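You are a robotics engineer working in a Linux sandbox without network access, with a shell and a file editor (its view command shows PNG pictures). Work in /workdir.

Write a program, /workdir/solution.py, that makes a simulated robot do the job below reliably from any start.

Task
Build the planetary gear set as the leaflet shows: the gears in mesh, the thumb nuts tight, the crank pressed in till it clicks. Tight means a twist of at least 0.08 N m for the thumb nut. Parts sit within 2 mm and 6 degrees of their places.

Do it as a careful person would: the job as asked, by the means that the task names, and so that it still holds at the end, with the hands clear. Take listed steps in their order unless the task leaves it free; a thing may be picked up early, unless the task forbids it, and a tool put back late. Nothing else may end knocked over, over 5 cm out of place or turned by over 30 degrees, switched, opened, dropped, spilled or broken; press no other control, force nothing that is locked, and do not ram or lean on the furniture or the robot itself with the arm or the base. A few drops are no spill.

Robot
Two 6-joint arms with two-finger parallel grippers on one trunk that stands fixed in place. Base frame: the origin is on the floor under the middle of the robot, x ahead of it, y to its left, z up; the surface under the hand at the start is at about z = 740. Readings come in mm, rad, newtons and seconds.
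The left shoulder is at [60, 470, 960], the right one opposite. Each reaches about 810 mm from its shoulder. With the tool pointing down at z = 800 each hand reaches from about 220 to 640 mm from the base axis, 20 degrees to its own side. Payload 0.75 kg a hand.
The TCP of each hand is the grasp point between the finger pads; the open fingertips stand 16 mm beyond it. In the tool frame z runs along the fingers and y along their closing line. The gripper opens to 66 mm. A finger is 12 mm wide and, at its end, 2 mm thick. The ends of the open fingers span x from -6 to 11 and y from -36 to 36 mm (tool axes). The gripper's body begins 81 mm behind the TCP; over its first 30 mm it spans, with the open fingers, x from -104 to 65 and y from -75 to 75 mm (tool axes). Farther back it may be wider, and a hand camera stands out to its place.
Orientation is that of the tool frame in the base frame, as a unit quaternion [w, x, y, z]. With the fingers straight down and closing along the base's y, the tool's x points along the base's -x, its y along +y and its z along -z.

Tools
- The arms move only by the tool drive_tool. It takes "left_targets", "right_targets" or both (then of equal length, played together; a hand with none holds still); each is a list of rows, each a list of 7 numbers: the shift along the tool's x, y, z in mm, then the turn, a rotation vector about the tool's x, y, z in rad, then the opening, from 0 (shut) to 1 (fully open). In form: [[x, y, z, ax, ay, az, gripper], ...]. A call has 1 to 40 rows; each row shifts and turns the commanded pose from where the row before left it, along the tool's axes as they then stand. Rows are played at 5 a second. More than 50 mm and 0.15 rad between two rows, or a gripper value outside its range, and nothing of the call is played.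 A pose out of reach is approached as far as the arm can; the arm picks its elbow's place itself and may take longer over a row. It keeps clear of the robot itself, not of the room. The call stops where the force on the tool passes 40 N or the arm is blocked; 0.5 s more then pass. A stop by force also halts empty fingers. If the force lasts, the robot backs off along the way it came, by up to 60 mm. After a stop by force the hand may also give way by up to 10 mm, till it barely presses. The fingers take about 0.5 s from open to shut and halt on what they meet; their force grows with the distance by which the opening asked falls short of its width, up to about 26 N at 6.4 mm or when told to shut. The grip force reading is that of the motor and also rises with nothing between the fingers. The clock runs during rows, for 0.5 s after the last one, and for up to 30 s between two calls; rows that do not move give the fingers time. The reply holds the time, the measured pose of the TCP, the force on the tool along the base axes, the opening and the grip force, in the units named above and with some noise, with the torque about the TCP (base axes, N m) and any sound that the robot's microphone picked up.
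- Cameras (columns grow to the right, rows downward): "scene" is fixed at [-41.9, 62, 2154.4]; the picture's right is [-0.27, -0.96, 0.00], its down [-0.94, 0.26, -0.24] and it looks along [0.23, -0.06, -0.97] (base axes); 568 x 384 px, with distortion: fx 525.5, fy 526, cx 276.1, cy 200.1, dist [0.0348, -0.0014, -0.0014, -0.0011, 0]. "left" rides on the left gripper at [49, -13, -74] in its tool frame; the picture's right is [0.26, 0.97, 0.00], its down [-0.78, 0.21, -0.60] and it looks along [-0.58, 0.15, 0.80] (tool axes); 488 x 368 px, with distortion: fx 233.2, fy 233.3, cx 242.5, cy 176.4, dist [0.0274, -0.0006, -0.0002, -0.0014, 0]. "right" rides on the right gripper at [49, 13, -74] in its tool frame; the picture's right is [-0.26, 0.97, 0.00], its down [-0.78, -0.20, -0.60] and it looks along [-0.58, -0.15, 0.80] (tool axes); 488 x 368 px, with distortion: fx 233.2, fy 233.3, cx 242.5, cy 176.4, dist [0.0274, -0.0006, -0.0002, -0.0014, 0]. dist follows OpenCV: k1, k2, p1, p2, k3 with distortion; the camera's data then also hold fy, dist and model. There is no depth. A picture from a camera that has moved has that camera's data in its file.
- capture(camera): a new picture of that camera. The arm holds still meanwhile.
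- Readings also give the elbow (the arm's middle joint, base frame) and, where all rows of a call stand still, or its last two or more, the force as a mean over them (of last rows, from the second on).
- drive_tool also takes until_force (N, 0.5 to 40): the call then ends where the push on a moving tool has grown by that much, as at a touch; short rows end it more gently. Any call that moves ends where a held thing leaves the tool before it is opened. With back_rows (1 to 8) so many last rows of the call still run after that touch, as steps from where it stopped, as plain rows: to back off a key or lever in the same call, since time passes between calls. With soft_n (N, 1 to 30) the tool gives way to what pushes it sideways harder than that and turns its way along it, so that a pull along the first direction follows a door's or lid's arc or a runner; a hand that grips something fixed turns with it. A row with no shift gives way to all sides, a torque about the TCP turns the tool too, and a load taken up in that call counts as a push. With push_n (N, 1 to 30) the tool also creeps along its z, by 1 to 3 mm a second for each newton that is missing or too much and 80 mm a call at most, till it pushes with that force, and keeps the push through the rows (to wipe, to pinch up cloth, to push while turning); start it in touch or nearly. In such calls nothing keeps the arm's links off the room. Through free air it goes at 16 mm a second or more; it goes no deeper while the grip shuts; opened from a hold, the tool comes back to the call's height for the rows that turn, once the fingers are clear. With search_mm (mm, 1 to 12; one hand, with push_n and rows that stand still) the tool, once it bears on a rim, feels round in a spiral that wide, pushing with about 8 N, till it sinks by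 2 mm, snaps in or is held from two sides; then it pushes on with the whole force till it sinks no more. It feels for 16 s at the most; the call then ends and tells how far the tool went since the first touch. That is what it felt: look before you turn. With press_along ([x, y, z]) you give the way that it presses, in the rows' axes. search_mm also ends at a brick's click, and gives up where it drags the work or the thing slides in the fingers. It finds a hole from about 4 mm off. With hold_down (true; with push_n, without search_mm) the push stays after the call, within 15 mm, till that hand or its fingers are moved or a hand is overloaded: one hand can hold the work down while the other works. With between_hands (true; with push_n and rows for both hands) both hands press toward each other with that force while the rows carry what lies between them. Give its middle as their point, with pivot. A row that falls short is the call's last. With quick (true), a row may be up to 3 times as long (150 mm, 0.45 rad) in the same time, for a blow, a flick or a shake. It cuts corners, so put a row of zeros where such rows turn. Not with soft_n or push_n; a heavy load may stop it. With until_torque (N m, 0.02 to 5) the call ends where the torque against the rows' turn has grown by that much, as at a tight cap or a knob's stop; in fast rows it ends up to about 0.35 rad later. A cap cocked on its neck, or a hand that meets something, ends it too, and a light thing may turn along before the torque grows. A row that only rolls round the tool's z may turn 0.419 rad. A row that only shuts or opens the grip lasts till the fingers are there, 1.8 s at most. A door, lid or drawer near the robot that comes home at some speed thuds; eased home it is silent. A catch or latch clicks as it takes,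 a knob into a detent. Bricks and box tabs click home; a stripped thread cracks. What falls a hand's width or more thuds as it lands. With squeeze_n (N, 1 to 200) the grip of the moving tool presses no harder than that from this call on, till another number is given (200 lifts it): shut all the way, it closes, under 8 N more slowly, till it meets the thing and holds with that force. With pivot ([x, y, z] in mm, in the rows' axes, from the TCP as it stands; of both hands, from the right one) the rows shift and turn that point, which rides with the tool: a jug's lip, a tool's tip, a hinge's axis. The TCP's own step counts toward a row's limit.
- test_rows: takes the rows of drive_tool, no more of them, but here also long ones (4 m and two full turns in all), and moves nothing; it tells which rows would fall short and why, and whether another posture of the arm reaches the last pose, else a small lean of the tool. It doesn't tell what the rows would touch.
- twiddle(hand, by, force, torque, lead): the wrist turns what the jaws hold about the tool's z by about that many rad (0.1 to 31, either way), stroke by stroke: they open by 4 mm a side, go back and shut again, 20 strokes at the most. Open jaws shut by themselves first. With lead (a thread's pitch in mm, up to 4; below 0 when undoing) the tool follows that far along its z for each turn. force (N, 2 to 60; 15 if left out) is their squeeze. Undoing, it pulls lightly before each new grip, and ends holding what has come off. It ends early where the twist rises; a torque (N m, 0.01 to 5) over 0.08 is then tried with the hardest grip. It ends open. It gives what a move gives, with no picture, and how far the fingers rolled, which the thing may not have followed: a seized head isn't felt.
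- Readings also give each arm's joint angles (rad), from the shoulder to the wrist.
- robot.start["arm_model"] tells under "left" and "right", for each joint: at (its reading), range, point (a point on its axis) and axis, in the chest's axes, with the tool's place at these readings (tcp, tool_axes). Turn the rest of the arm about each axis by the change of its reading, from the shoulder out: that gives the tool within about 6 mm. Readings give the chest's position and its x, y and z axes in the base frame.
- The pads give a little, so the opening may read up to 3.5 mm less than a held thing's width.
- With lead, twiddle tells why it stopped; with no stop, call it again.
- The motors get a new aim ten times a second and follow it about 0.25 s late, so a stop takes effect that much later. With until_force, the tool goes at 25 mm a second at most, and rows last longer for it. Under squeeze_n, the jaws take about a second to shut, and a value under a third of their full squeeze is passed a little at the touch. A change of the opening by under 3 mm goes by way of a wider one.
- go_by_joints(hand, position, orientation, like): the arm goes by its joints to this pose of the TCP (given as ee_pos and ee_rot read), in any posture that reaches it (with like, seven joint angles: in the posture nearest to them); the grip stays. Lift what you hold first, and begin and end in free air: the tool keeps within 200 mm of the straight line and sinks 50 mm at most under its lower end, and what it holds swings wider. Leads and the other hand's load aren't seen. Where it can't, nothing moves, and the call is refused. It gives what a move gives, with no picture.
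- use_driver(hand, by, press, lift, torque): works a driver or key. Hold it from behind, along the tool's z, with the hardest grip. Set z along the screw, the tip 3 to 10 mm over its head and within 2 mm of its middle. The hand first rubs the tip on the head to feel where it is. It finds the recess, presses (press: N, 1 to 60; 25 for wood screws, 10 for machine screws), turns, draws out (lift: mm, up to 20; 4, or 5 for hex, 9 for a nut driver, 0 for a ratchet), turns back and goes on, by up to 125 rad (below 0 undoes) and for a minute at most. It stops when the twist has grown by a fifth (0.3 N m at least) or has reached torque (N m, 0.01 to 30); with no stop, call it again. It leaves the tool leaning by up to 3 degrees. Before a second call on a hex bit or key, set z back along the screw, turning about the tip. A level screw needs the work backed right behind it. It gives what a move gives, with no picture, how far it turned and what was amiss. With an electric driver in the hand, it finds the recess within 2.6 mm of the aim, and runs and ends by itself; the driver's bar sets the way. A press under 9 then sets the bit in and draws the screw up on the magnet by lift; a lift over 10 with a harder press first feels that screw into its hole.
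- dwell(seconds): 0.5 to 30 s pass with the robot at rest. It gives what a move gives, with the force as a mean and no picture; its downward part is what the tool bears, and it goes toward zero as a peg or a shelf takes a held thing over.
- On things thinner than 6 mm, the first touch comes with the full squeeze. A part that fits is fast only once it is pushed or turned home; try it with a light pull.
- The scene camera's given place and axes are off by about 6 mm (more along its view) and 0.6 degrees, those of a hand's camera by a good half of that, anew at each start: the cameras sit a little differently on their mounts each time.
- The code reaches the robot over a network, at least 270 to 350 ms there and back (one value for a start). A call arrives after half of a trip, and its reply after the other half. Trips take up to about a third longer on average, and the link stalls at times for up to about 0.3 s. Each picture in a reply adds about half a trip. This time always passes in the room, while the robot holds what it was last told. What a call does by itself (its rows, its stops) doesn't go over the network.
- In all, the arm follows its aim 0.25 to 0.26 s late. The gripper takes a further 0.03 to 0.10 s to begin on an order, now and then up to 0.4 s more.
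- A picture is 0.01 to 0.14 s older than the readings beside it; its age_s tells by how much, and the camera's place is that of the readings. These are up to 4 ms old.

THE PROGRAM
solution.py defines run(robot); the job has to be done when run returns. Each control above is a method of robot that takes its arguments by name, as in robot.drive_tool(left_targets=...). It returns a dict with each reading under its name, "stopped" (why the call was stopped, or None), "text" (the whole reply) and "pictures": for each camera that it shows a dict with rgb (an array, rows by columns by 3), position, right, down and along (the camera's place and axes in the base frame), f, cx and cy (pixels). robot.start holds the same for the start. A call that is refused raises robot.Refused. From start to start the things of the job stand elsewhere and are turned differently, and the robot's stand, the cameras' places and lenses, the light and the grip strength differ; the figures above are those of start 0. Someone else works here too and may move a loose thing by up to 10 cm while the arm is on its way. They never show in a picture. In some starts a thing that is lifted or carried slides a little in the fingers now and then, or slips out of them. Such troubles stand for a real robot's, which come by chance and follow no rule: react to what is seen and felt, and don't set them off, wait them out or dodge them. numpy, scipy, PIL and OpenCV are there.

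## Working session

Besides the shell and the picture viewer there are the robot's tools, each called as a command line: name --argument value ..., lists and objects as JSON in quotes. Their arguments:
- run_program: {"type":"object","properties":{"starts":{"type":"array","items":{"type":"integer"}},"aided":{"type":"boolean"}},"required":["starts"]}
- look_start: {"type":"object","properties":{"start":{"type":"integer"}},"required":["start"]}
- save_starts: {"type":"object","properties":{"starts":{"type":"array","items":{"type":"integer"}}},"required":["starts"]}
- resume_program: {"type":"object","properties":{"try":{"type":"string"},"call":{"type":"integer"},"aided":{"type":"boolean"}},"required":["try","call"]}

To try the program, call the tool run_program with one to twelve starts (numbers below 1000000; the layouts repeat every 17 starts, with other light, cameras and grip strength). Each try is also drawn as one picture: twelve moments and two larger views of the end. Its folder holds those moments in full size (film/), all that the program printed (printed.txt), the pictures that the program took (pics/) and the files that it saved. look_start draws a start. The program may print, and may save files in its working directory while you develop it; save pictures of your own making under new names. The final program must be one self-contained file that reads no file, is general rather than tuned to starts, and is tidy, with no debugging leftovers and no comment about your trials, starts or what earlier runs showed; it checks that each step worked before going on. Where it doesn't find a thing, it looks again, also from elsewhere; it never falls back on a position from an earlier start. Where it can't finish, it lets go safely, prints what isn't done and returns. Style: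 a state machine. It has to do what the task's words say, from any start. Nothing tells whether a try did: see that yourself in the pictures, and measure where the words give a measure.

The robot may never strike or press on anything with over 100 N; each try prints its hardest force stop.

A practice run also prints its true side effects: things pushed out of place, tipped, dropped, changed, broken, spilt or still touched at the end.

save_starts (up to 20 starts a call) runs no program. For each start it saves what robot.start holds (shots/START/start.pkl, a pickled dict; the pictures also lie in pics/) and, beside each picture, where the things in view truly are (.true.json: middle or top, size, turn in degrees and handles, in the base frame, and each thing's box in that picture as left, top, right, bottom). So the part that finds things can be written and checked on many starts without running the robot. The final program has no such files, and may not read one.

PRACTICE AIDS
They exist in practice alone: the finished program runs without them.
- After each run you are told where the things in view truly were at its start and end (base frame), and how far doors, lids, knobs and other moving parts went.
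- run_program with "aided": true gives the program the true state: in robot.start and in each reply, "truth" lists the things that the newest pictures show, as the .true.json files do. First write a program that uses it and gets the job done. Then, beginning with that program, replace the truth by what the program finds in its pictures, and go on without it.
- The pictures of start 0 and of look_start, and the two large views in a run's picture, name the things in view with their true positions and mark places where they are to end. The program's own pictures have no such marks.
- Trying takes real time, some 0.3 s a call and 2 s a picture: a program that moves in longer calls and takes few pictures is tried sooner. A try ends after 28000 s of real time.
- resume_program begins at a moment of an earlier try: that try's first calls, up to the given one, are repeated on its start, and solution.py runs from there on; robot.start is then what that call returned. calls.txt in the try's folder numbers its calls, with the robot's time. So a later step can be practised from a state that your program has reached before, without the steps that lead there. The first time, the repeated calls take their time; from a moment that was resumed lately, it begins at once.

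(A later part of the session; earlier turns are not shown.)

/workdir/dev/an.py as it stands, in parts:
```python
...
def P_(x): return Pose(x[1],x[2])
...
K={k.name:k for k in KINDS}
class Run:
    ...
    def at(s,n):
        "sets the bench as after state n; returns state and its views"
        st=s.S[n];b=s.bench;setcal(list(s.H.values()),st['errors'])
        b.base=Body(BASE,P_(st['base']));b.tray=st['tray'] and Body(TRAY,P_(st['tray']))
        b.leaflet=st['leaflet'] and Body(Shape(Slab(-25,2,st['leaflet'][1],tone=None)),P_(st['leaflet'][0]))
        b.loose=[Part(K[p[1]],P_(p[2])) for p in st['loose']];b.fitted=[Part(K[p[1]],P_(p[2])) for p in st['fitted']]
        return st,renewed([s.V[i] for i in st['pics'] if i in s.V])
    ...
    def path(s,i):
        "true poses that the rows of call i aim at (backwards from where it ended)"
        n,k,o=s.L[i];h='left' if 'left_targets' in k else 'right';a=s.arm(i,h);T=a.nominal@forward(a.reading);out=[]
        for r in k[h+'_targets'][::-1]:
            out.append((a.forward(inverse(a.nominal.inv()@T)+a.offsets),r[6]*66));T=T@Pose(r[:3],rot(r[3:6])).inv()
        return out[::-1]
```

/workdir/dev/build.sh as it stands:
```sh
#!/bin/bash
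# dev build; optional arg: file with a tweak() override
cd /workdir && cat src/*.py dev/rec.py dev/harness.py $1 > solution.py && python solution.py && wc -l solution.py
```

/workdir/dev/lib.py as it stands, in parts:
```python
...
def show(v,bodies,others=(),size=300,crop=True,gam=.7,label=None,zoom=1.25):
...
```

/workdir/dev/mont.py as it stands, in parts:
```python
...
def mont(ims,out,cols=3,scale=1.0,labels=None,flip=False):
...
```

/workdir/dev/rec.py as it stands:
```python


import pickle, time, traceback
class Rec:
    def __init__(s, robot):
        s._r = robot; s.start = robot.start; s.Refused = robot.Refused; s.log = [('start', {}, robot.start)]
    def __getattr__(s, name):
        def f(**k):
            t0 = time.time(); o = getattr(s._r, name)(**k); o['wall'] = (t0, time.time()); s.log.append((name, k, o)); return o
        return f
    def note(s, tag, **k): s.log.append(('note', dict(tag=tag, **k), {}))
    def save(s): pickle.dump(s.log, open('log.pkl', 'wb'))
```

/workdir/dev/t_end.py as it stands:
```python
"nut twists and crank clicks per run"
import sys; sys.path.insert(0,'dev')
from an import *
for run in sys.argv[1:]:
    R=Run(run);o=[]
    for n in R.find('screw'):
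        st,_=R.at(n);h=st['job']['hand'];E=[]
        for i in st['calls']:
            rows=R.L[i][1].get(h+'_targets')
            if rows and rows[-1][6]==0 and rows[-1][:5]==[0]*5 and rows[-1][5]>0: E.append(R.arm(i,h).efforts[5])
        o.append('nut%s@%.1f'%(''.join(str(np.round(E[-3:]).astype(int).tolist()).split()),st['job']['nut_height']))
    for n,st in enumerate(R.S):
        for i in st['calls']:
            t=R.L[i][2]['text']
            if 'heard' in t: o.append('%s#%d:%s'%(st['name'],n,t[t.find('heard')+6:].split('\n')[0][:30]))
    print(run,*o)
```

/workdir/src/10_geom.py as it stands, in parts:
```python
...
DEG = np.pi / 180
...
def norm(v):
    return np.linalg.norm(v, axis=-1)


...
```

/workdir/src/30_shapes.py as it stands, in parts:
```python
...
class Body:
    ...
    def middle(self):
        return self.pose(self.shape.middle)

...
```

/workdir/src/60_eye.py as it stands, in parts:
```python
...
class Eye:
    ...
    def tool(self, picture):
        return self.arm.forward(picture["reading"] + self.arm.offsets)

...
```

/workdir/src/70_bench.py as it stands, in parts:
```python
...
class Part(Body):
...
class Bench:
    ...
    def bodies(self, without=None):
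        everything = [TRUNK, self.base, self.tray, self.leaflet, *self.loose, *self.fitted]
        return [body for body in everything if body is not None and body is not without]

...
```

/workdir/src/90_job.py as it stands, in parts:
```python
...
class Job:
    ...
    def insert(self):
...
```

run_program --starts '[54,55,56,58,59,61,62,64]' --aided true

```text
start 54: the program ran to its end; ended at 1577 s after 813 calls; force stops 0; side effects: none; picture: runs/020_start54/film.png
truly, at the start (base frame, mm): gear set base middle [388.0, 29.0, 775.0], turned -96.0 degrees; ball bearing middle [306.0, 321.0, 756.0], turned -90.0 degrees; ball bearing middle [306.0, 276.0, 756.0], turned -90.0 degrees; ball bearing middle [306.0, 231.0, 756.0], turned -90.0 degrees; ball bearing middle [306.0, 186.0, 756.0], turned -90.0 degrees; ring gear middle [418.0, -140.0, 747.0], turned -175.0 degrees; planet gear middle [245.0, -154.0, 751.0], turned 72.0 degrees; spacer sleeve middle [530.0, 229.0, 753.0], turned 91.0 degrees; planet gear middle [405.0, -306.0, 751.0], turned 31.0 degrees; spacer sleeve middle [516.0, -22.0, 753.0], turned 99.0 degrees; planet gear middle [315.0, -326.0, 751.0], turned 151.0 degrees; spacer sleeve middle [273.0, 380.0, 753.0], turned 109.0 degrees; guide roller middle [465.0, 171.0, 750.0], turned -78.0 degrees; guide roller middle [249.0, 271.0, 750.0], turned -83.0 degrees; guide roller middle [225.0, 342.0, 750.0], turned -175.0 degrees; sun gear middle [500.0, 320.0, 763.0], turned -49.0 degrees
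truly, at the end (base frame, mm): gear set base middle [388.0, 29.0, 775.0], turned -96.0 degrees; ring gear middle [389.0, 29.0, 763.0], turned 155.0 degrees; planet gear middle [371.0, 5.0, 769.0], turned 57.0 degrees; planet gear middle [377.0, 57.0, 769.0], turned 13.0 degrees; planet gear middle [419.0, 26.0, 769.0], turned 55.0 degrees; guide roller middle [324.0, 37.0, 770.0], turned -87.0 degrees; guide roller middle [415.0, -31.0, 770.0], turned 36.0 degrees; guide roller middle [427.0, 82.0, 770.0], turned -142.0 degrees; spider plate middle [395.0, 29.0, 795.0], turned -96.0 degrees; thumb nut middle [418.0, 26.0, 807.0], turned -59.0 degrees; thumb nut middle [376.0, 57.0, 807.0], turned -16.0 degrees; thumb nut middle [371.0, 5.0, 807.0], turned 20.0 degrees; crank middle [375.0, 45.0, 818.0], turned 129.0 degrees; peg board middle [355.0, 254.0, 764.0], turned -90.0 degrees
Stopped in carry: the held thing left the tool
Stopped in carry: the held thing left the tool

start 55: the program ran to its end; ended at 2005 s after 1272 calls; force stops 0; side effects: none; picture: runs/020_start55/film.png
truly, at the start (base frame, mm): gear set base middle [471.0, -11.0, 775.0], turned -89.0 degrees; ball bearing middle [454.0, 302.0, 756.0], turned -90.0 degrees; ball bearing middle [454.0, 257.0, 756.0], turned -90.0 degrees; ball bearing middle [454.0, 212.0, 756.0], turned -90.0 degrees; ball bearing middle [454.0, 167.0, 756.0], turned -90.0 degrees; ring gear middle [465.0, -222.0, 747.0], turned 136.0 degrees; planet gear middle [611.0, 9.0, 751.0], turned 135.0 degrees; spacer sleeve middle [609.0, 235.0, 753.0], turned -36.0 degrees; planet gear middle [432.0, -364.0, 751.0], turned 7.0 degrees; spacer sleeve middle [376.0, 344.0, 753.0],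 turned 165.0 degrees; planet gear middle [454.0, -441.0, 751.0], turned 124.0 degrees; spacer sleeve middle [349.0, -31.0, 753.0], turned 58.0 degrees; guide roller middle [314.0, 105.0, 750.0], turned -65.0 degrees; guide roller middle [340.0, -101.0, 750.0], turned 67.0 degrees; guide roller middle [286.0, 219.0, 750.0], turned -15.0 degrees; sun gear middle [681.0, 139.0, 763.0], turned 107.0 degrees
truly, at the end (base frame, mm): gear set base middle [398.0, -39.0, 775.0], turned -81.0 degrees; ball bearing middle [398.0, -39.0, 755.0], turned -50.0 degrees; ring gear middle [398.0, -39.0, 763.0], turned 121.0 degrees; planet gear middle [387.0, -67.0, 769.0], turned 158.0 degrees; spacer sleeve middle [379.0, -15.0, 778.0], turned -52.0 degrees; planet gear middle [379.0, -15.0, 769.0], turned 38.0 degrees; spacer sleeve middle [387.0, -67.0, 778.0], turned -135.0 degrees; planet gear middle [428.0, -34.0, 769.0], turned 160.0 degrees; spacer sleeve middle [427.0, -35.0, 778.0], turned 52.0 degrees; guide roller middle [422.0, 22.0, 770.0], turned -59.0 degrees; guide roller middle [333.0, -49.0, 770.0], turned 61.0 degrees; guide roller middle [439.0, -90.0, 770.0], turned 73.0 degrees; sun gear middle [398.0, -39.0, 775.0], turned 9.0 degrees; spider plate middle [405.0, -38.0, 795.0], turned -82.0 degrees; thumb nut middle [427.0, -34.0, 807.0], turned -34.0 degrees; thumb nut middle [343.0, 37.0, 747.0], turned -58.0 degrees
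Stopped in carry: the held thing left the tool
TIME UP

start 56: the program ran to its end; ended at 1517 s after 777 calls; force stops 0; side effects: none; picture: runs/020_start56/film.png
truly, at the start (base frame, mm): gear set base middle [435.0, 86.0, 775.0], turned -84.0 degrees; ball bearing middle [404.0, 353.0, 756.0], turned -90.0 degrees; ball bearing middle [404.0, 308.0, 756.0], turned -90.0 degrees; ball bearing middle [404.0, 263.0, 756.0], turned -90.0 degrees; ball bearing middle [404.0, 218.0, 756.0], turned -90.0 degrees; ring gear middle [506.0, -115.0, 747.0], turned 60.0 degrees; planet gear middle [291.0, 208.0, 751.0], turned -98.0 degrees; spacer sleeve middle [323.0, 381.0, 753.0], turned 35.0 degrees; planet gear middle [427.0, -298.0, 751.0], turned 50.0 degrees; spacer sleeve middle [594.0, 280.0, 753.0], turned 101.0 degrees; planet gear middle [277.0, -215.0, 751.0], turned 36.0 degrees; spacer sleeve middle [250.0, 292.0, 753.0], turned -177.0 degrees; guide roller middle [577.0, 177.0, 750.0], turned 116.0 degrees; guide roller middle [218.0, 384.0, 750.0], turned 86.0 degrees; guide roller middle [451.0, 447.0, 750.0], turned 98.0 degrees; sun gear middle [566.0, 51.0, 763.0], turned -140.0 degrees
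truly, at the end (base frame, mm): gear set base middle [396.0, 40.0, 775.0], turned -88.0 degrees; ring gear middle [396.0, 40.0, 763.0], turned 89.0 degrees; planet gear middle [380.0, 65.0, 769.0], turned -115.0 degrees; planet gear middle [382.0, 13.0, 769.0], turned 86.0 degrees; planet gear middle [425.0, 41.0, 769.0], turned -36.0 degrees; guide roller middle [430.0, -15.0, 770.0], turned 93.0 degrees; guide roller middle [427.0, 98.0, 770.0], turned 28.0 degrees; guide roller middle [330.0, 38.0, 770.0], turned 58.0 degrees; spider plate middle [391.0, 46.0, 795.0], turned 32.0 degrees; thumb nut middle [426.0, 41.0, 807.0], turned -118.0 degrees; thumb nut middle [381.0, 14.0, 807.0], turned 115.0 degrees; thumb nut middle [380.0, 66.0, 807.0], turned 149.0 degrees; crank middle [380.0, 54.0, 818.0], turned 137.0 degrees; peg board middle [453.0, 285.0, 764.0], turned -90.0 degrees
Stopped in carry: the held thing left the tool
Stopped in carry: the held thing left the tool

start 58: the program ran to its end; ended at 435 s after 186 calls; force stops 0; side effects: none; picture: runs/020_start58/film.png
truly, at the start (base frame, mm): gear set base middle [424.0, 100.0, 775.0], turned -90.0 degrees; ball bearing middle [377.0, 399.0, 756.0], turned -90.0 degrees; ball bearing middle [376.0, 354.0, 756.0], turned -90.0 degrees; ball bearing middle [376.0, 309.0, 756.0], turned -90.0 degrees; ball bearing middle [376.0, 264.0, 756.0], turned -90.0 degrees; ring gear middle [552.0, -96.0, 747.0], turned 4.0 degrees; planet gear middle [350.0, -71.0, 751.0], turned -171.0 degrees; spacer sleeve middle [577.0, 225.0, 753.0], turned 78.0 degrees; planet gear middle [398.0, -170.0, 751.0], turned 70.0 degrees; spacer sleeve middle [550.0, 310.0, 753.0],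 turned 49.0 degrees; planet gear middle [334.0, -208.0, 751.0], turned 90.0 degrees; spacer sleeve middle [421.0, 345.0, 759.0], turned 134.0 degrees; guide roller middle [538.0, 159.0, 750.0], turned 73.0 degrees; guide roller middle [478.0, 462.0, 750.0], turned -152.0 degrees; guide roller middle [225.0, 408.0, 750.0], turned 89.0 degrees; sun gear middle [549.0, 358.0, 763.0], turned 124.0 degrees
truly, at the end (base frame, mm): gear set base middle [385.0, 46.0, 775.0], turned -91.0 degrees; ball bearing middle [370.0, 72.0, 762.0], turned -136.0 degrees; ball bearing middle [420.0, 239.0, 749.0], turned -83.0 degrees; ball bearing middle [415.0, 46.0, 762.0], turned -106.0 degrees; ball bearing middle [369.0, 20.0, 762.0], turned -121.0 degrees; ring gear middle [552.0, -96.0, 747.0], turned 4.0 degrees; planet gear middle [350.0, -71.0, 751.0], turned -171.0 degrees; spacer sleeve middle [577.0, 225.0, 753.0], turned 78.0 degrees; planet gear middle [398.0, -170.0, 751.0], turned 70.0 degrees; spacer sleeve middle [550.0, 310.0, 753.0], turned 49.0 degrees; planet gear middle [334.0, -208.0, 751.0], turned 90.0 degrees; spacer sleeve middle [421.0, 345.0, 759.0], turned 134.0 degrees; guide roller middle [478.0, 462.0, 750.0], turned -152.0 degrees; guide roller middle [225.0, 408.0, 750.0], turned 89.0 degrees; sun gear middle [549.0, 358.0, 763.0], turned 124.0 degrees; thumb nut middle [217.0, 120.0, 747.0], turned 128.0 degrees
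Stopped in carry: the held thing left the tool
Not fitted: 1 x ball bearing
Not fitted: 1 x ring gear
Not fitted: 3 x guide roller
Not fitted: 3 x planet gear
Not fitted: 1 x sun gear
Not fitted: 3 x spacer sleeve
Not fitted: 1 x spider plate
Not fitted: 3 x thumb nut
Not fitted: 1 x crank

start 59: the program ran to its end; ended at 1502 s after 818 calls; force stops 0; side effects: none; picture: runs/020_start59/film.png
truly, at the start (base frame, mm): gear set base middle [434.0, 20.0, 775.0], turned -87.0 degrees; ball bearing middle [391.0, 294.0, 756.0], turned -94.0 degrees; ball bearing middle [388.0, 250.0, 756.0], turned -94.0 degrees; ball bearing middle [385.0, 205.0, 756.0], turned -94.0 degrees; ball bearing middle [382.0, 160.0, 756.0], turned -94.0 degrees; ring gear middle [489.0, -178.0, 747.0], turned 25.0 degrees; planet gear middle [295.0, -125.0, 751.0], turned 6.0 degrees; spacer sleeve middle [280.0, -57.0, 753.0], turned -95.0 degrees; planet gear middle [294.0, -233.0, 751.0], turned -162.0 degrees; spacer sleeve middle [248.0, 148.0, 753.0], turned 158.0 degrees; planet gear middle [433.0, -319.0, 751.0], turned -143.0 degrees; spacer sleeve middle [271.0, 189.0, 753.0], turned -104.0 degrees; guide roller middle [326.0, 283.0, 750.0], turned -85.0 degrees; guide roller middle [262.0, 87.0, 750.0], turned -88.0 degrees; guide roller middle [246.0, 11.0, 750.0], turned 126.0 degrees; sun gear middle [469.0, 390.0, 763.0], turned -180.0 degrees
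truly, at the end (base frame, mm): gear set base middle [391.0, 40.0, 775.0], turned -97.0 degrees; ring gear middle [391.0, 39.0, 763.0], turned 42.0 degrees; planet gear middle [379.0, 67.0, 769.0], turned -47.0 degrees; planet gear middle [421.0, 36.0, 769.0], turned 112.0 degrees; planet gear middle [373.0, 16.0, 769.0], turned -105.0 degrees; guide roller middle [326.0, 47.0, 770.0], turned -101.0 degrees; guide roller middle [417.0, -20.0, 770.0], turned -154.0 degrees; guide roller middle [430.0, 92.0, 770.0], turned 114.0 degrees; spider plate middle [388.0, 47.0, 795.0], turned 23.0 degrees; thumb nut middle [379.0, 67.0, 807.0], turned -58.0 degrees; thumb nut middle [421.0, 36.0, 807.0], turned -117.0 degrees; thumb nut middle [373.0, 16.0, 807.0], turned 171.0 degrees; crank middle [374.0, 52.0, 818.0], turned 144.0 degrees; peg board middle [435.0, 224.0, 764.0], turned -94.0 degrees
Stopped in carry: the held thing left the tool
Stopped in carry: the held thing left the tool

start 61: the program ran to its end; ended at 1413 s after 661 calls; force stops 0; side effects: none; picture: runs/020_start61/film.png
truly, at the start (base frame, mm): gear set base middle [488.0, 24.0, 775.0], turned 97.0 degrees; ball bearing middle [383.0, 301.0, 756.0], turned -89.0 degrees; ball bearing middle [383.0, 256.0, 756.0], turned -89.0 degrees; ball bearing middle [384.0, 211.0, 756.0], turned -89.0 degrees; ball bearing middle [384.0, 166.0, 756.0], turned -89.0 degrees; ring gear middle [512.0, -157.0, 747.0], turned 114.0 degrees; planet gear middle [273.0, -358.0, 751.0], turned -134.0 degrees; spacer sleeve middle [327.0, 85.0, 753.0], turned 139.0 degrees; planet gear middle [260.0, -99.0, 751.0], turned 4.0 degrees; spacer sleeve middle [561.0, 151.0,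 753.0], turned -106.0 degrees; planet gear middle [423.0, -354.0, 751.0], turned 107.0 degrees; spacer sleeve middle [334.0, -57.0, 753.0], turned 167.0 degrees; guide roller middle [285.0, 320.0, 750.0], turned -159.0 degrees; guide roller middle [404.0, 363.0, 750.0], turned 34.0 degrees; guide roller middle [482.0, 398.0, 750.0], turned 172.0 degrees; sun gear middle [265.0, 202.0, 763.0], turned 169.0 degrees
truly, at the end (base frame, mm): gear set base middle [394.0, 42.0, 775.0], turned 93.0 degrees; ring gear middle [394.0, 42.0, 763.0], turned -171.0 degrees; planet gear middle [408.0, 69.0, 769.0], turned 10.0 degrees; spacer sleeve middle [364.0, 40.0, 778.0], turned 141.0 degrees; planet gear middle [363.0, 41.0, 769.0], turned 71.0 degrees; spacer sleeve middle [608.0, 135.0, 746.0], turned -2.0 degrees; planet gear middle [410.0, 16.0, 769.0], turned 71.0 degrees; guide roller middle [358.0, 97.0, 770.0], turned 175.0 degrees; guide roller middle [364.0, -16.0, 770.0], turned 47.0 degrees; guide roller middle [459.0, 45.0, 770.0], turned 139.0 degrees; sun gear middle [394.0, 43.0, 775.0], turned -175.0 degrees; spider plate middle [552.0, -358.0, 744.0], turned -119.0 degrees; thumb nut middle [314.0, -108.0, 747.0], turned -116.0 degrees; thumb nut middle [229.0, 84.0, 747.0], turned -69.0 degrees; thumb nut middle [399.0, -114.0, 747.0], turned -7.0 degrees; crank middle [610.0, 273.0, 750.0], turned 69.0 degrees
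Stopped in carry: the held thing left the tool
Stopped in carry: the held thing left the tool
Stopped in carry: stopped in row 10 (left hand): the held thing left the tool; the comma
Not fitted: 1 x spacer sleeve
Not fitted: 1 x spider plate
Not fitted: 3 x thumb nut
Not fitted: 1 x crank

start 62: the program ran to its end; ended at 1503 s after 806 calls; force stops 0; side effects: none; picture: runs/020_start62/film.png
truly, at the start (base frame, mm): gear set base middle [440.0, 45.0, 775.0], turned 23.0 degrees; ball bearing middle [413.0, 332.0, 756.0], turned -91.0 degrees; ball bearing middle [412.0, 287.0, 756.0], turned -91.0 degrees; ball bearing middle [411.0, 242.0, 756.0], turned -91.0 degrees; ball bearing middle [410.0, 197.0, 756.0], turned -91.0 degrees; ring gear middle [530.0, -139.0, 747.0], turned 178.0 degrees; planet gear middle [313.0, -191.0, 751.0], turned -37.0 degrees; spacer sleeve middle [320.0, 202.0, 753.0], turned -144.0 degrees; planet gear middle [359.0, -265.0, 751.0], turned 15.0 degrees; spacer sleeve middle [588.0, 85.0, 753.0], turned 25.0 degrees; planet gear middle [429.0, -337.0, 751.0], turned -87.0 degrees; spacer sleeve middle [340.0, 311.0, 753.0], turned -30.0 degrees; guide roller middle [267.0, -31.0, 750.0], turned 35.0 degrees; guide roller middle [284.0, 317.0, 750.0], turned -165.0 degrees; sun gear middle [253.0, 234.0, 763.0], turned -145.0 degrees; spider plate middle [596.0, -286.0, 744.0], turned -137.0 degrees
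truly, at the end (base frame, mm): gear set base middle [394.0, 51.0, 775.0], turned 24.0 degrees; ring gear middle [395.0, 50.0, 763.0], turned -156.0 degrees; planet gear middle [376.0, 27.0, 769.0], turned -28.0 degrees; planet gear middle [424.0, 48.0, 769.0], turned -60.0 degrees; planet gear middle [381.0, 78.0, 769.0], turned 21.0 degrees; spacer sleeve middle [376.0, 27.0, 778.0], turned -54.0 degrees; guide roller middle [421.0, -9.0, 770.0], turned -40.0 degrees; guide roller middle [433.0, 103.0, 770.0], turned -173.0 degrees; guide roller middle [329.0, 58.0, 770.0], turned -152.0 degrees; sun gear middle [394.0, 50.0, 776.0], turned -116.0 degrees; spider plate middle [401.0, 49.0, 795.0], turned -96.0 degrees; thumb nut middle [376.0, 27.0, 807.0], turned -47.0 degrees; thumb nut middle [382.0, 78.0, 807.0], turned -117.0 degrees; thumb nut middle [424.0, 48.0, 807.0], turned 94.0 degrees; crank middle [401.0, 31.0, 818.0], turned -72.0 degrees; peg board middle [461.0, 262.0, 764.0], turned -91.0 degrees
Stopped in carry: the held thing left the tool
Stopped in carry: the held thing left the tool

start 64: the program ran to its end; ended at 1599 s after 832 calls; force stops 0; side effects: none; picture: runs/020_start64/film.png
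truly, at the start (base frame, mm): gear set base middle [519.0, -22.0, 775.0], turned 95.0 degrees; ball bearing middle [428.0, 328.0, 756.0], turned -80.0 degrees; ball bearing middle [435.0, 284.0, 756.0], turned -80.0 degrees; ball bearing middle [443.0, 240.0, 756.0], turned -80.0 degrees; ball bearing middle [452.0, 195.0, 756.0], turned -79.0 degrees; ring gear middle [341.0, -212.0, 747.0], turned 153.0 degrees; planet gear middle [505.0, -278.0, 751.0], turned 89.0 degrees; spacer sleeve middle [326.0, -13.0, 753.0], turned -4.0 degrees; planet gear middle [581.0, -399.0, 751.0], turned 19.0 degrees; spacer sleeve middle [552.0, 97.0, 753.0], turned -49.0 degrees; planet gear middle [331.0, -350.0, 751.0], turned -142.0 degrees; spacer sleeve middle [608.0, 91.0, 753.0], turned -14.0 degrees; guide roller middle [704.0, 276.0, 750.0], turned 64.0 degrees; guide roller middle [613.0, 150.0, 750.0], turned 148.0 degrees; guide roller middle [280.0, 301.0, 750.0], turned 53.0 degrees; sun gear middle [322.0, 53.0, 763.0], turned -26.0 degrees
truly, at the end (base frame, mm): gear set base middle [398.0, -38.0, 775.0], turned 94.0 degrees; ring gear middle [399.0, -38.0, 763.0], turned 163.0 degrees; planet gear middle [412.0, -11.0, 769.0], turned 116.0 degrees; planet gear middle [368.0, -40.0, 769.0], turned 58.0 degrees; planet gear middle [415.0, -63.0, 769.0], turned -123.0 degrees; guide roller middle [463.0, -33.0, 770.0], turned -139.0 degrees; guide roller middle [370.0, -97.0, 770.0], turned 122.0 degrees; guide roller middle [362.0, 16.0, 770.0], turned 36.0 degrees; sun gear middle [398.0, -37.0, 776.0], turned -29.0 degrees; spider plate middle [390.0, -38.0, 795.0], turned 94.0 degrees; thumb nut middle [411.0, -11.0, 807.0], turned 16.0 degrees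; thumb nut middle [368.0, -40.0, 807.0], turned -12.0 degrees; thumb nut middle [415.0, -63.0, 807.0], turned 101.0 degrees; crank middle [391.0, -18.0, 818.0], turned 109.0 degrees; peg board middle [489.0, 270.0, 764.0], turned -80.0 degrees
Stopped in carry: the held thing left the tool
Stopped in carry: the held thing left the tool
```

```bash
cd /workdir; bash dev/build.sh; export OMP_NUM_THREADS=1; python dev/brief.py $(ls runs | grep ^020); python dev/t_end.py $(ls runs | grep ^020)
```

```text
2118 solution.py
020_start54 be bew1 be be ri ro LOOK_AROUN#60 ro ro REcarry#83 LOOK_AROUN#84 SEARCH_BAS#85 pl pl plw1 su sl sl sl spw4+8#154 EXAMINE#157 nu> nu N7 REcarry#179 LOOK_AROUN#180 nu N7 nu> nu N7 cr> REcarry#213 SET_ASIDE#214 REcarry#215 cr> cr> REcarry#223 SET_ASIDE#224 REcarry#225 cr> cr> cr PRESS#240 FINISH#244 t1577 
020_start55 ro> sl> SLIDE_BASE#16 be be be be ri ri ro ro ro plw2#103 pl plw2#121 REcarry#130 suw1 sl slw1 sl sp nu N7 REcarry#186 LOOK_AROUN#187 nu N12!#195 EXAMINE#197 RETURN_TO_#198 N12!#199 t2004 
020_start56 SLIDE_BASE#4 be be REcarry#28 LOOK_AROUN#29 SEARCH_BAS#30 be be ri LOOK_AROUN#60 ro ro REcarry#83 LOOK_AROUN#84 ro pl pl pl su sl slw2#144 sl sp nu N7 nu N7 nu> nu N7 cr PRESS#209 FINISH#213 t1517 
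020_start58 SLIDE_BASE#4 be be be REcarry#37 LOOK_AROUN#38 LOOK_AROUN#41 LOOK_AROUN#44 CLEAR_NEIG#47 LOOK_AROUN#48 LOOK_AROUN#51 LOOK_AROUN#54 LOOK_AROUN#57 LOOK_AROUN#60 LOOK_AROUN#63 GIVE_UP#65 FINISH#66 t434 
020_start59 SLIDE_BASE#4 SLIDE_BASE#6 REcarry#12 LOOK_AROUN#13 be be be be LOOK_AROUN#52 ri ro ro ro pl plw1 pl su sl sl sl sp nuw1 N7 nuw2+3#176 REcarry#177 nu N7 nu> nu N7 REcarry#205 LOOK_AROUN#206 cr> cr PRESS#220 FINISH#224 t1502 
020_start61 sl> SLIDE_BASE#10 be be be be ri ri ri LOOK_AROUN#75 REcarry#80 LOOK_AROUN#81 row2+13#87 EXAMINE#90 row2+14#96 EXAMINE#99 row2+14#105 EXAMINE#108 row2+14#114 EXAMINE#117 row2+14#123 EXAMINE#126 row2+13#132 EXAMINE#135 row2#141 ro ro plw1 pl pl suw2#195 sl sl REcarry#221 LOOK_AROUN#222 LOOK_AROUN#226 CLEAR_NEIG#229 LOOK_AROUN#230 REcarry#236 LOOK_AROUN#237 LOOK_AROUN#240 LOOK_AROUN#243 CLEAR_NEIG#246 LOOK_AROUN#247 CLEAR_NEIG#250 LOOK_AROUN#251 LOOK_AROUN#255 GIVE_UP#257 FINISH#258 t1413 
020_start62 SLIDE_BASE#4 bew1 be bew1 REcarry#37 LOOK_AROUN#38 be ri ro LOOK_AROUN#68 ro ro REcarry#91 LOOK_AROUN#92 pl pl plw2#116 suw1 sl slw1 slw2#152 sp nu N7 nu> nu N7 nu> nu N7 cr> cr PRESS#220 FINISH#224 t1503 
020_start64 sl> SLIDE_BASE#10 bew1 be be be ri LOOK_AROUN#59 ro row1 REcarry#82 LOOK_AROUN#83 ro> REcarry#90 SET_ASIDE#91 REcarry#92 ro> ro pl pl plw1 su sl REcarry#152 LOOK_AROUN#153 sl sl spw1 nu> nu N7 nu> nuw1 N7 nu> nu N7 cr PRESS#236 FINISH#240 t1599 
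020_start54 nut[278,320,411]@59.5 nut[318,316,340]@59.5 nut[281,254,378]@59.5 press#240: snap
020_start55 nut[279,289,466]@59.4 nut[142,123,106]@54.1 nut[147,194,127]@47.2
020_start56 nut[277,263,362]@59.5 nut[222,263,514]@59.5 nut[296,232,463]@59.5 press#209: snap
020_start58
020_start59 nut[281,302,391]@59.5 nut[267,304,396]@59.5 nut[238,268,417]@59.5 press#220: snap
020_start61
020_start62 nut[281,285,378]@59.5 nut[290,231,361]@59.4 nut[261,273,359]@59.5 press#220: snap
020_start64 nut[267,287,431]@59.5 nut[275,286,512]@59.5 nut[261,306,365]@59.5 press#236: snap
```

```bash
cd /workdir && export OMP_NUM_THREADS=1; python dev/brief.py 020_start55:182-200 020_start58:33-66 020_start54:205-240; cat > dev/t_look.py <<'E'
"pictures of the present part in given states: run:n,n,... (zoom via Z env)"
import sys; sys.path.insert(0,'dev')
from an import *
ims=[];Z=float(os.environ.get('Z',2.2))
for a in sys.argv[1:]:
    run,ns=a.split(':');R=Run(run)
    for n in map(int,ns.split(',')):
        st,V=R.at(n);k=K[st['job']['part'][1]];T=P_(st['job']['part'][2])
        for v in V[-1:]:
            if st['name'] in('sight','set_down'): T=v.tool@P_(st['hold'])
            if st['name'] in('look_around','search_base','search_table','examine'):
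                c=[p for p in R.bench.loose if p.kind is k]
                if c: T=c[-1].pose
            b=Part(k,T);ims.append(show(v,[b],R.bench.bodies()[:3],size=320,zoom=Z,label='%s %d %s'%(run[-2:],n,st['name'])))
            c=[t for t in v.picture.get('truth') or () if t['name']==k.name]
            t=min(c,key=lambda t:norm(t['centre']-b.middle)) if c else {}
            print(run,n,st['name'],'est',b.middle.round(1),'tilt %.0f'%(math.acos(np.clip(T.R[2,2],-1,1))/DEG),'true',t.get('centre'),t.get('tilt'))
mont(ims,'v/a.png',4)
E
python dev/t_look.py 020_start55:187,189,192,196,197 020_start58:38,40,41,43,50,53,56
```

```text
020_start55 
182:choose(nut r 0s) 183:approach(7s loc0.92) 184:grasp(9s) 185:carry(5s) 186:carry(0s) 187:look_around(4s) 
188:choose(nut r 0s) 189:approach(4s loc0.71) 190:grasp(7s) 191:carry(4s) 192:sight(0s load0.47 b0.66) 193:insert(10s peck1 rock0 h0.7) 194:start_nut(0s) 195:screw(316s b0.59,0.60,0.60,0.59,0.59,0.57,0.61,0.57,0.57 str000000000000 t nut54.1) 196:inspect(2s b0.56 site0.44@0.6) 197:examine(5s b0.68 site0.82@0.4) 198:return_to_nut(12s) 199:screw(503s b0.57,0.59,0.57,0.58,0.57,0.61,0.59,0.57,0.58 str000000000000 t nut47.2)
020_start58 
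33:choose(bea l 0s) 34:approach(6s loc0.96) 35:grasp(7s) 36:carry(5s) 37:carry(0s) 38:look_around(4s) 
39:choose(bea l 0s) 40:approach(7s loc0.34) 41:look_around(8s) 
42:choose(bea l 0s) 43:approach(9s loc0.36) 44:look_around(9s) 
45:choose(bea l 0s) 46:plan_relay(0s) 47:clear_neighbour(0s) 48:look_around(24s) 
49:choose(bea l 0s) 50:approach(7s loc0.37) 51:look_around(4s) 
52:choose(bea l 0s) 53:approach(8s loc0.40) 54:look_around(4s) 
55:choose(bea l 0s) 56:approach(7s loc0.36) 57:look_around(4s) 
58:choose(bea l 0s) 59:approach(8s loc0.39) 60:look_around(4s) 
61:choose(bea l 0s) 62:approach(8s loc0.39) 63:look_around(8s) 
64:choose(bea l 0s) 65:give_up(0s) 66:finish(6s)
020_start54 205:inspect(3s b0.63 site1.00@0.2) 206:tick_off(0s) 
207:choose(cra l 0s) 208:plan_relay(0s) 209:approach(10s loc0.75) 210:grasp(11s) 211:carry(5s) 212:set_down(0s load0.83) 213:carry(0s) 214:set_aside(0s) 215:carry(4s) 216:set_down(6s load0.78) 
217:choose(cra l 0s) 218:plan_relay(0s) 219:approach(5s loc0.79) 220:grasp(6s) 221:carry(4s) 222:set_down(0s load0.86) 223:carry(0s) 224:set_aside(0s) 225:carry(5s) 226:set_down(6s load0.82) 
227:choose(cra l 0s) 228:plan_relay(0s) 229:approach(6s loc0.66) 230:grasp(7s) 231:carry(8s) 232:set_down(6s load0.85) 
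233:choose(cra l 0s) 234:approach(8s loc0.78) 235:grasp(5s) 236:carry(8s) 237:sight(0s load0.80 b0.79) 238:insert(14s peck1 rock0 h-1.5) 239:release(2s) 240:press(23s)
020_start55 187 look_around est [275.5 -91.4 747. ] tilt 0 true None None
020_start55 189 approach est [275.6 -91.  746.9] tilt 0 true None None
020_start55 192 sight est [374.6 -13.4 829.3] tilt 0 true None None
020_start55 196 inspect est [375.7 -12.1 807.2] tilt 0 true None None
020_start55 197 examine est [339.9  39.6 747. ] tilt 0 true None None
020_start58 38 look_around est [420.7 238.5 749.5] tilt 0 true [420.0, 239.0, 749.0] 33
020_start58 40 approach est [420.7 238.5 749.5] tilt 0 true [420.0, 239.0, 749.0] 33
020_start58 41 look_around est [419.9 237.8 749.5] tilt 0 true [420.0, 239.0, 749.0] 33
020_start58 43 approach est [419.9 237.8 749.5] tilt 0 true [420.0, 239.0, 749.0] 33
020_start58 50 approach est [419.6 238.  749.5] tilt 0 true [420.0, 239.0, 749.0] 33
020_start58 53 approach est [419.2 238.  749.5] tilt 0 true [420.0, 239.0, 749.0] 33
020_start58 56 approach est [419.8 238.2 749.5] tilt 0 true [420.0, 239.0, 749.0] 33
```

View /workdir/v/a.png

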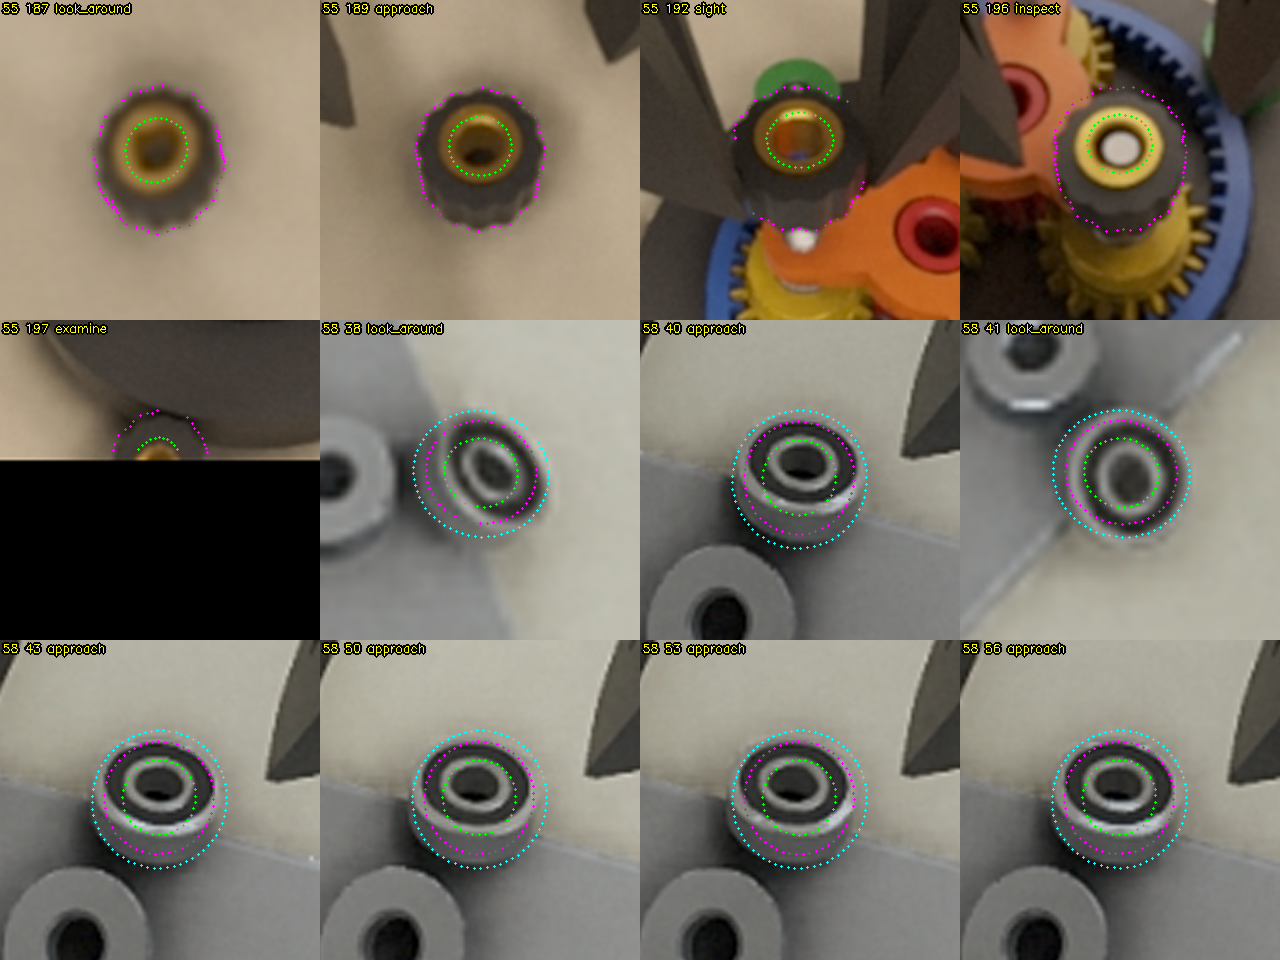

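```bash
cd /workdir && export OMP_NUM_THREADS=1; python dev/brief.py 020_start61:78-100 020_start61:136-144 020_start61:218-257 020_start64:80-102; python dev/t_look.py 020_start61:81,83,86,89,92,95,222,224,226,230,233,237,239,243,251,254 020_start64:86,89,93,96
```

```text
020_start61 78:grasp(7s) 79:carry(4s) 80:carry(0s) 81:look_around(4s) 
82:choose(rol l 0s) 83:approach(4s loc0.88) 84:grasp(7s) 85:carry(6s) 86:sight(0s load0.83 b0.83) 87:insert(19s peck1 rock2 h12.9) 88:release(2s) 89:inspect(2s b0.75 site0.14@-0.4) 90:examine(5s b0.65 site0.79@12.4) 
91:choose(rol r 0s) 92:approach(13s loc0.93) 93:grasp(7s) 94:carry(4s) 95:sight(0s load0.80 b0.83) 96:insert(21s peck1 rock2 h13.7) 97:release(2s) 98:inspect(2s b0.70 site0.14@-0.2) 99:examine(4s b0.60 site0.90@11.7) 
100:choose(rol r 0s)
020_start61 
136:choose(rol r 0s) 137:approach(4s loc0.89) 138:grasp(6s) 139:carry(3s) 140:sight(0s load0.86 b0.82) 141:insert(22s peck1 rock2 h1.7) 142:release(1s) 143:inspect(3s b0.81 site0.88@0.4) 144:tick_off(0s)
020_start61 218:approach(4s loc0.94) 219:grasp(5s) 220:carry(5s) 221:carry(0s) 222:look_around(8s) 
223:choose(sle l 0s) 224:plan_relay(0s) 225:approach(34s loc0.49) 226:look_around(8s) 
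227:choose(sle l 0s) 228:plan_relay(0s) 229:clear_neighbour(0s) 230:look_around(22s) 
231:choose(sle l 0s) 232:plan_relay(0s) 233:approach(33s loc0.66) 234:grasp(11s) 235:carry(3s) 236:carry(0s) 237:look_around(9s) 
238:choose(sle l 0s) 239:approach(6s loc0.47) 240:look_around(8s) 
241:choose(sle l 0s) 242:approach(15s loc0.24) 243:look_around(10s) 
244:choose(sle l 0s) 245:plan_relay(0s) 246:clear_neighbour(0s) 247:look_around(23s) 
248:choose(sle l 0s) 249:plan_relay(0s) 250:clear_neighbour(0s) 251:look_around(12s) 
252:choose(sle l 0s) 253:plan_relay(0s) 254:approach(36s loc0.52,0.00) 255:look_around(4s) 
256:choose(sle l 0s) 257:give_up(0s)
020_start64 80:grasp(12s) 81:carry(4s) 82:carry(0s) 83:look_around(4s) 
84:choose(rol l 0s) 85:plan_relay(0s) 86:approach(10s loc0.81) 87:grasp(10s) 88:carry(8s) 89:set_down(0s load0.76) 90:carry(0s) 91:set_aside(0s) 92:carry(3s) 93:set_down(6s load0.77) 
94:choose(rol r 0s) 95:approach(15s loc0.84) 96:grasp(11s) 97:carry(10s) 98:sight(0s load0.72 b0.79) 99:insert(14s peck1 rock0 h0.3) 100:release(2s) 101:inspect(3s b0.78 site0.98@0.2) 102:tick_off(0s)
020_start61 81 look_around est [409.  363.8 750.4] tilt 0 true [406.0, 362.0, 750.0] 0
020_start61 83 approach est [408.6 364.  750.4] tilt 0 true [406.0, 362.0, 750.0] 0
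020_start61 86 sight est [366.6 -15.2 798.5] tilt 1 true [362.0, -16.0, 799.0] 1
020_start61 89 inspect est [367.5 -14.8 769.5] tilt 0 true [363.0, -18.0, 783.0] 11
020_start61 92 approach est [366.9 -15.9 782.5] tilt 11 true [363.0, -18.0, 783.0] 11
020_start61 95 sight est [367.2 -13.4 799.9] tilt 3 true [363.0, -16.0, 800.0] 0
020_start61 222 look_around est [374.1 248.4 752.5] tilt 98 true [364.0, 40.0, 778.0] 0
020_start61 226 look_around est [435.7 316.5 745.1] tilt 92 true [608.0, 135.0, 746.0] 90
020_start61 230 look_around est [375.8 257.  752.6] tilt 86 true [364.0, 40.0, 778.0] 0
020_start61 233 approach est [375.5 256.7 752.7] tilt 82 true [364.0, 40.0, 778.0] 0
020_start61 237 look_around est [479.8 228.8 758.8] tilt 0 true [608.0, 135.0, 746.0] 90
020_start61 239 approach est [479.8 228.7 758.8] tilt 0 true [608.0, 135.0, 746.0] 90
020_start61 243 look_around est [611.8 137.4 749. ] tilt 83 true [608.0, 135.0, 746.0] 90
020_start61 251 look_around est [494.7 179.5 751.7] tilt 87 true [608.0, 135.0, 746.0] 90
020_start61 254 approach est [488.  185.9 751.5] tilt 74 true [608.0, 135.0, 746.0] 90
020_start64 86 approach est [732.4 261.2 751.5] tilt 90 true [729.0, 265.0, 754.0] 90
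020_start64 89 set_down est [ 351.6 -173.9  769.6] tilt 90 true [352.0, -173.0, 770.0] 90
020_start64 93 set_down est [ 351.2 -171.4  769.1] tilt 90 true [352.0, -170.0, 769.0] 90
```

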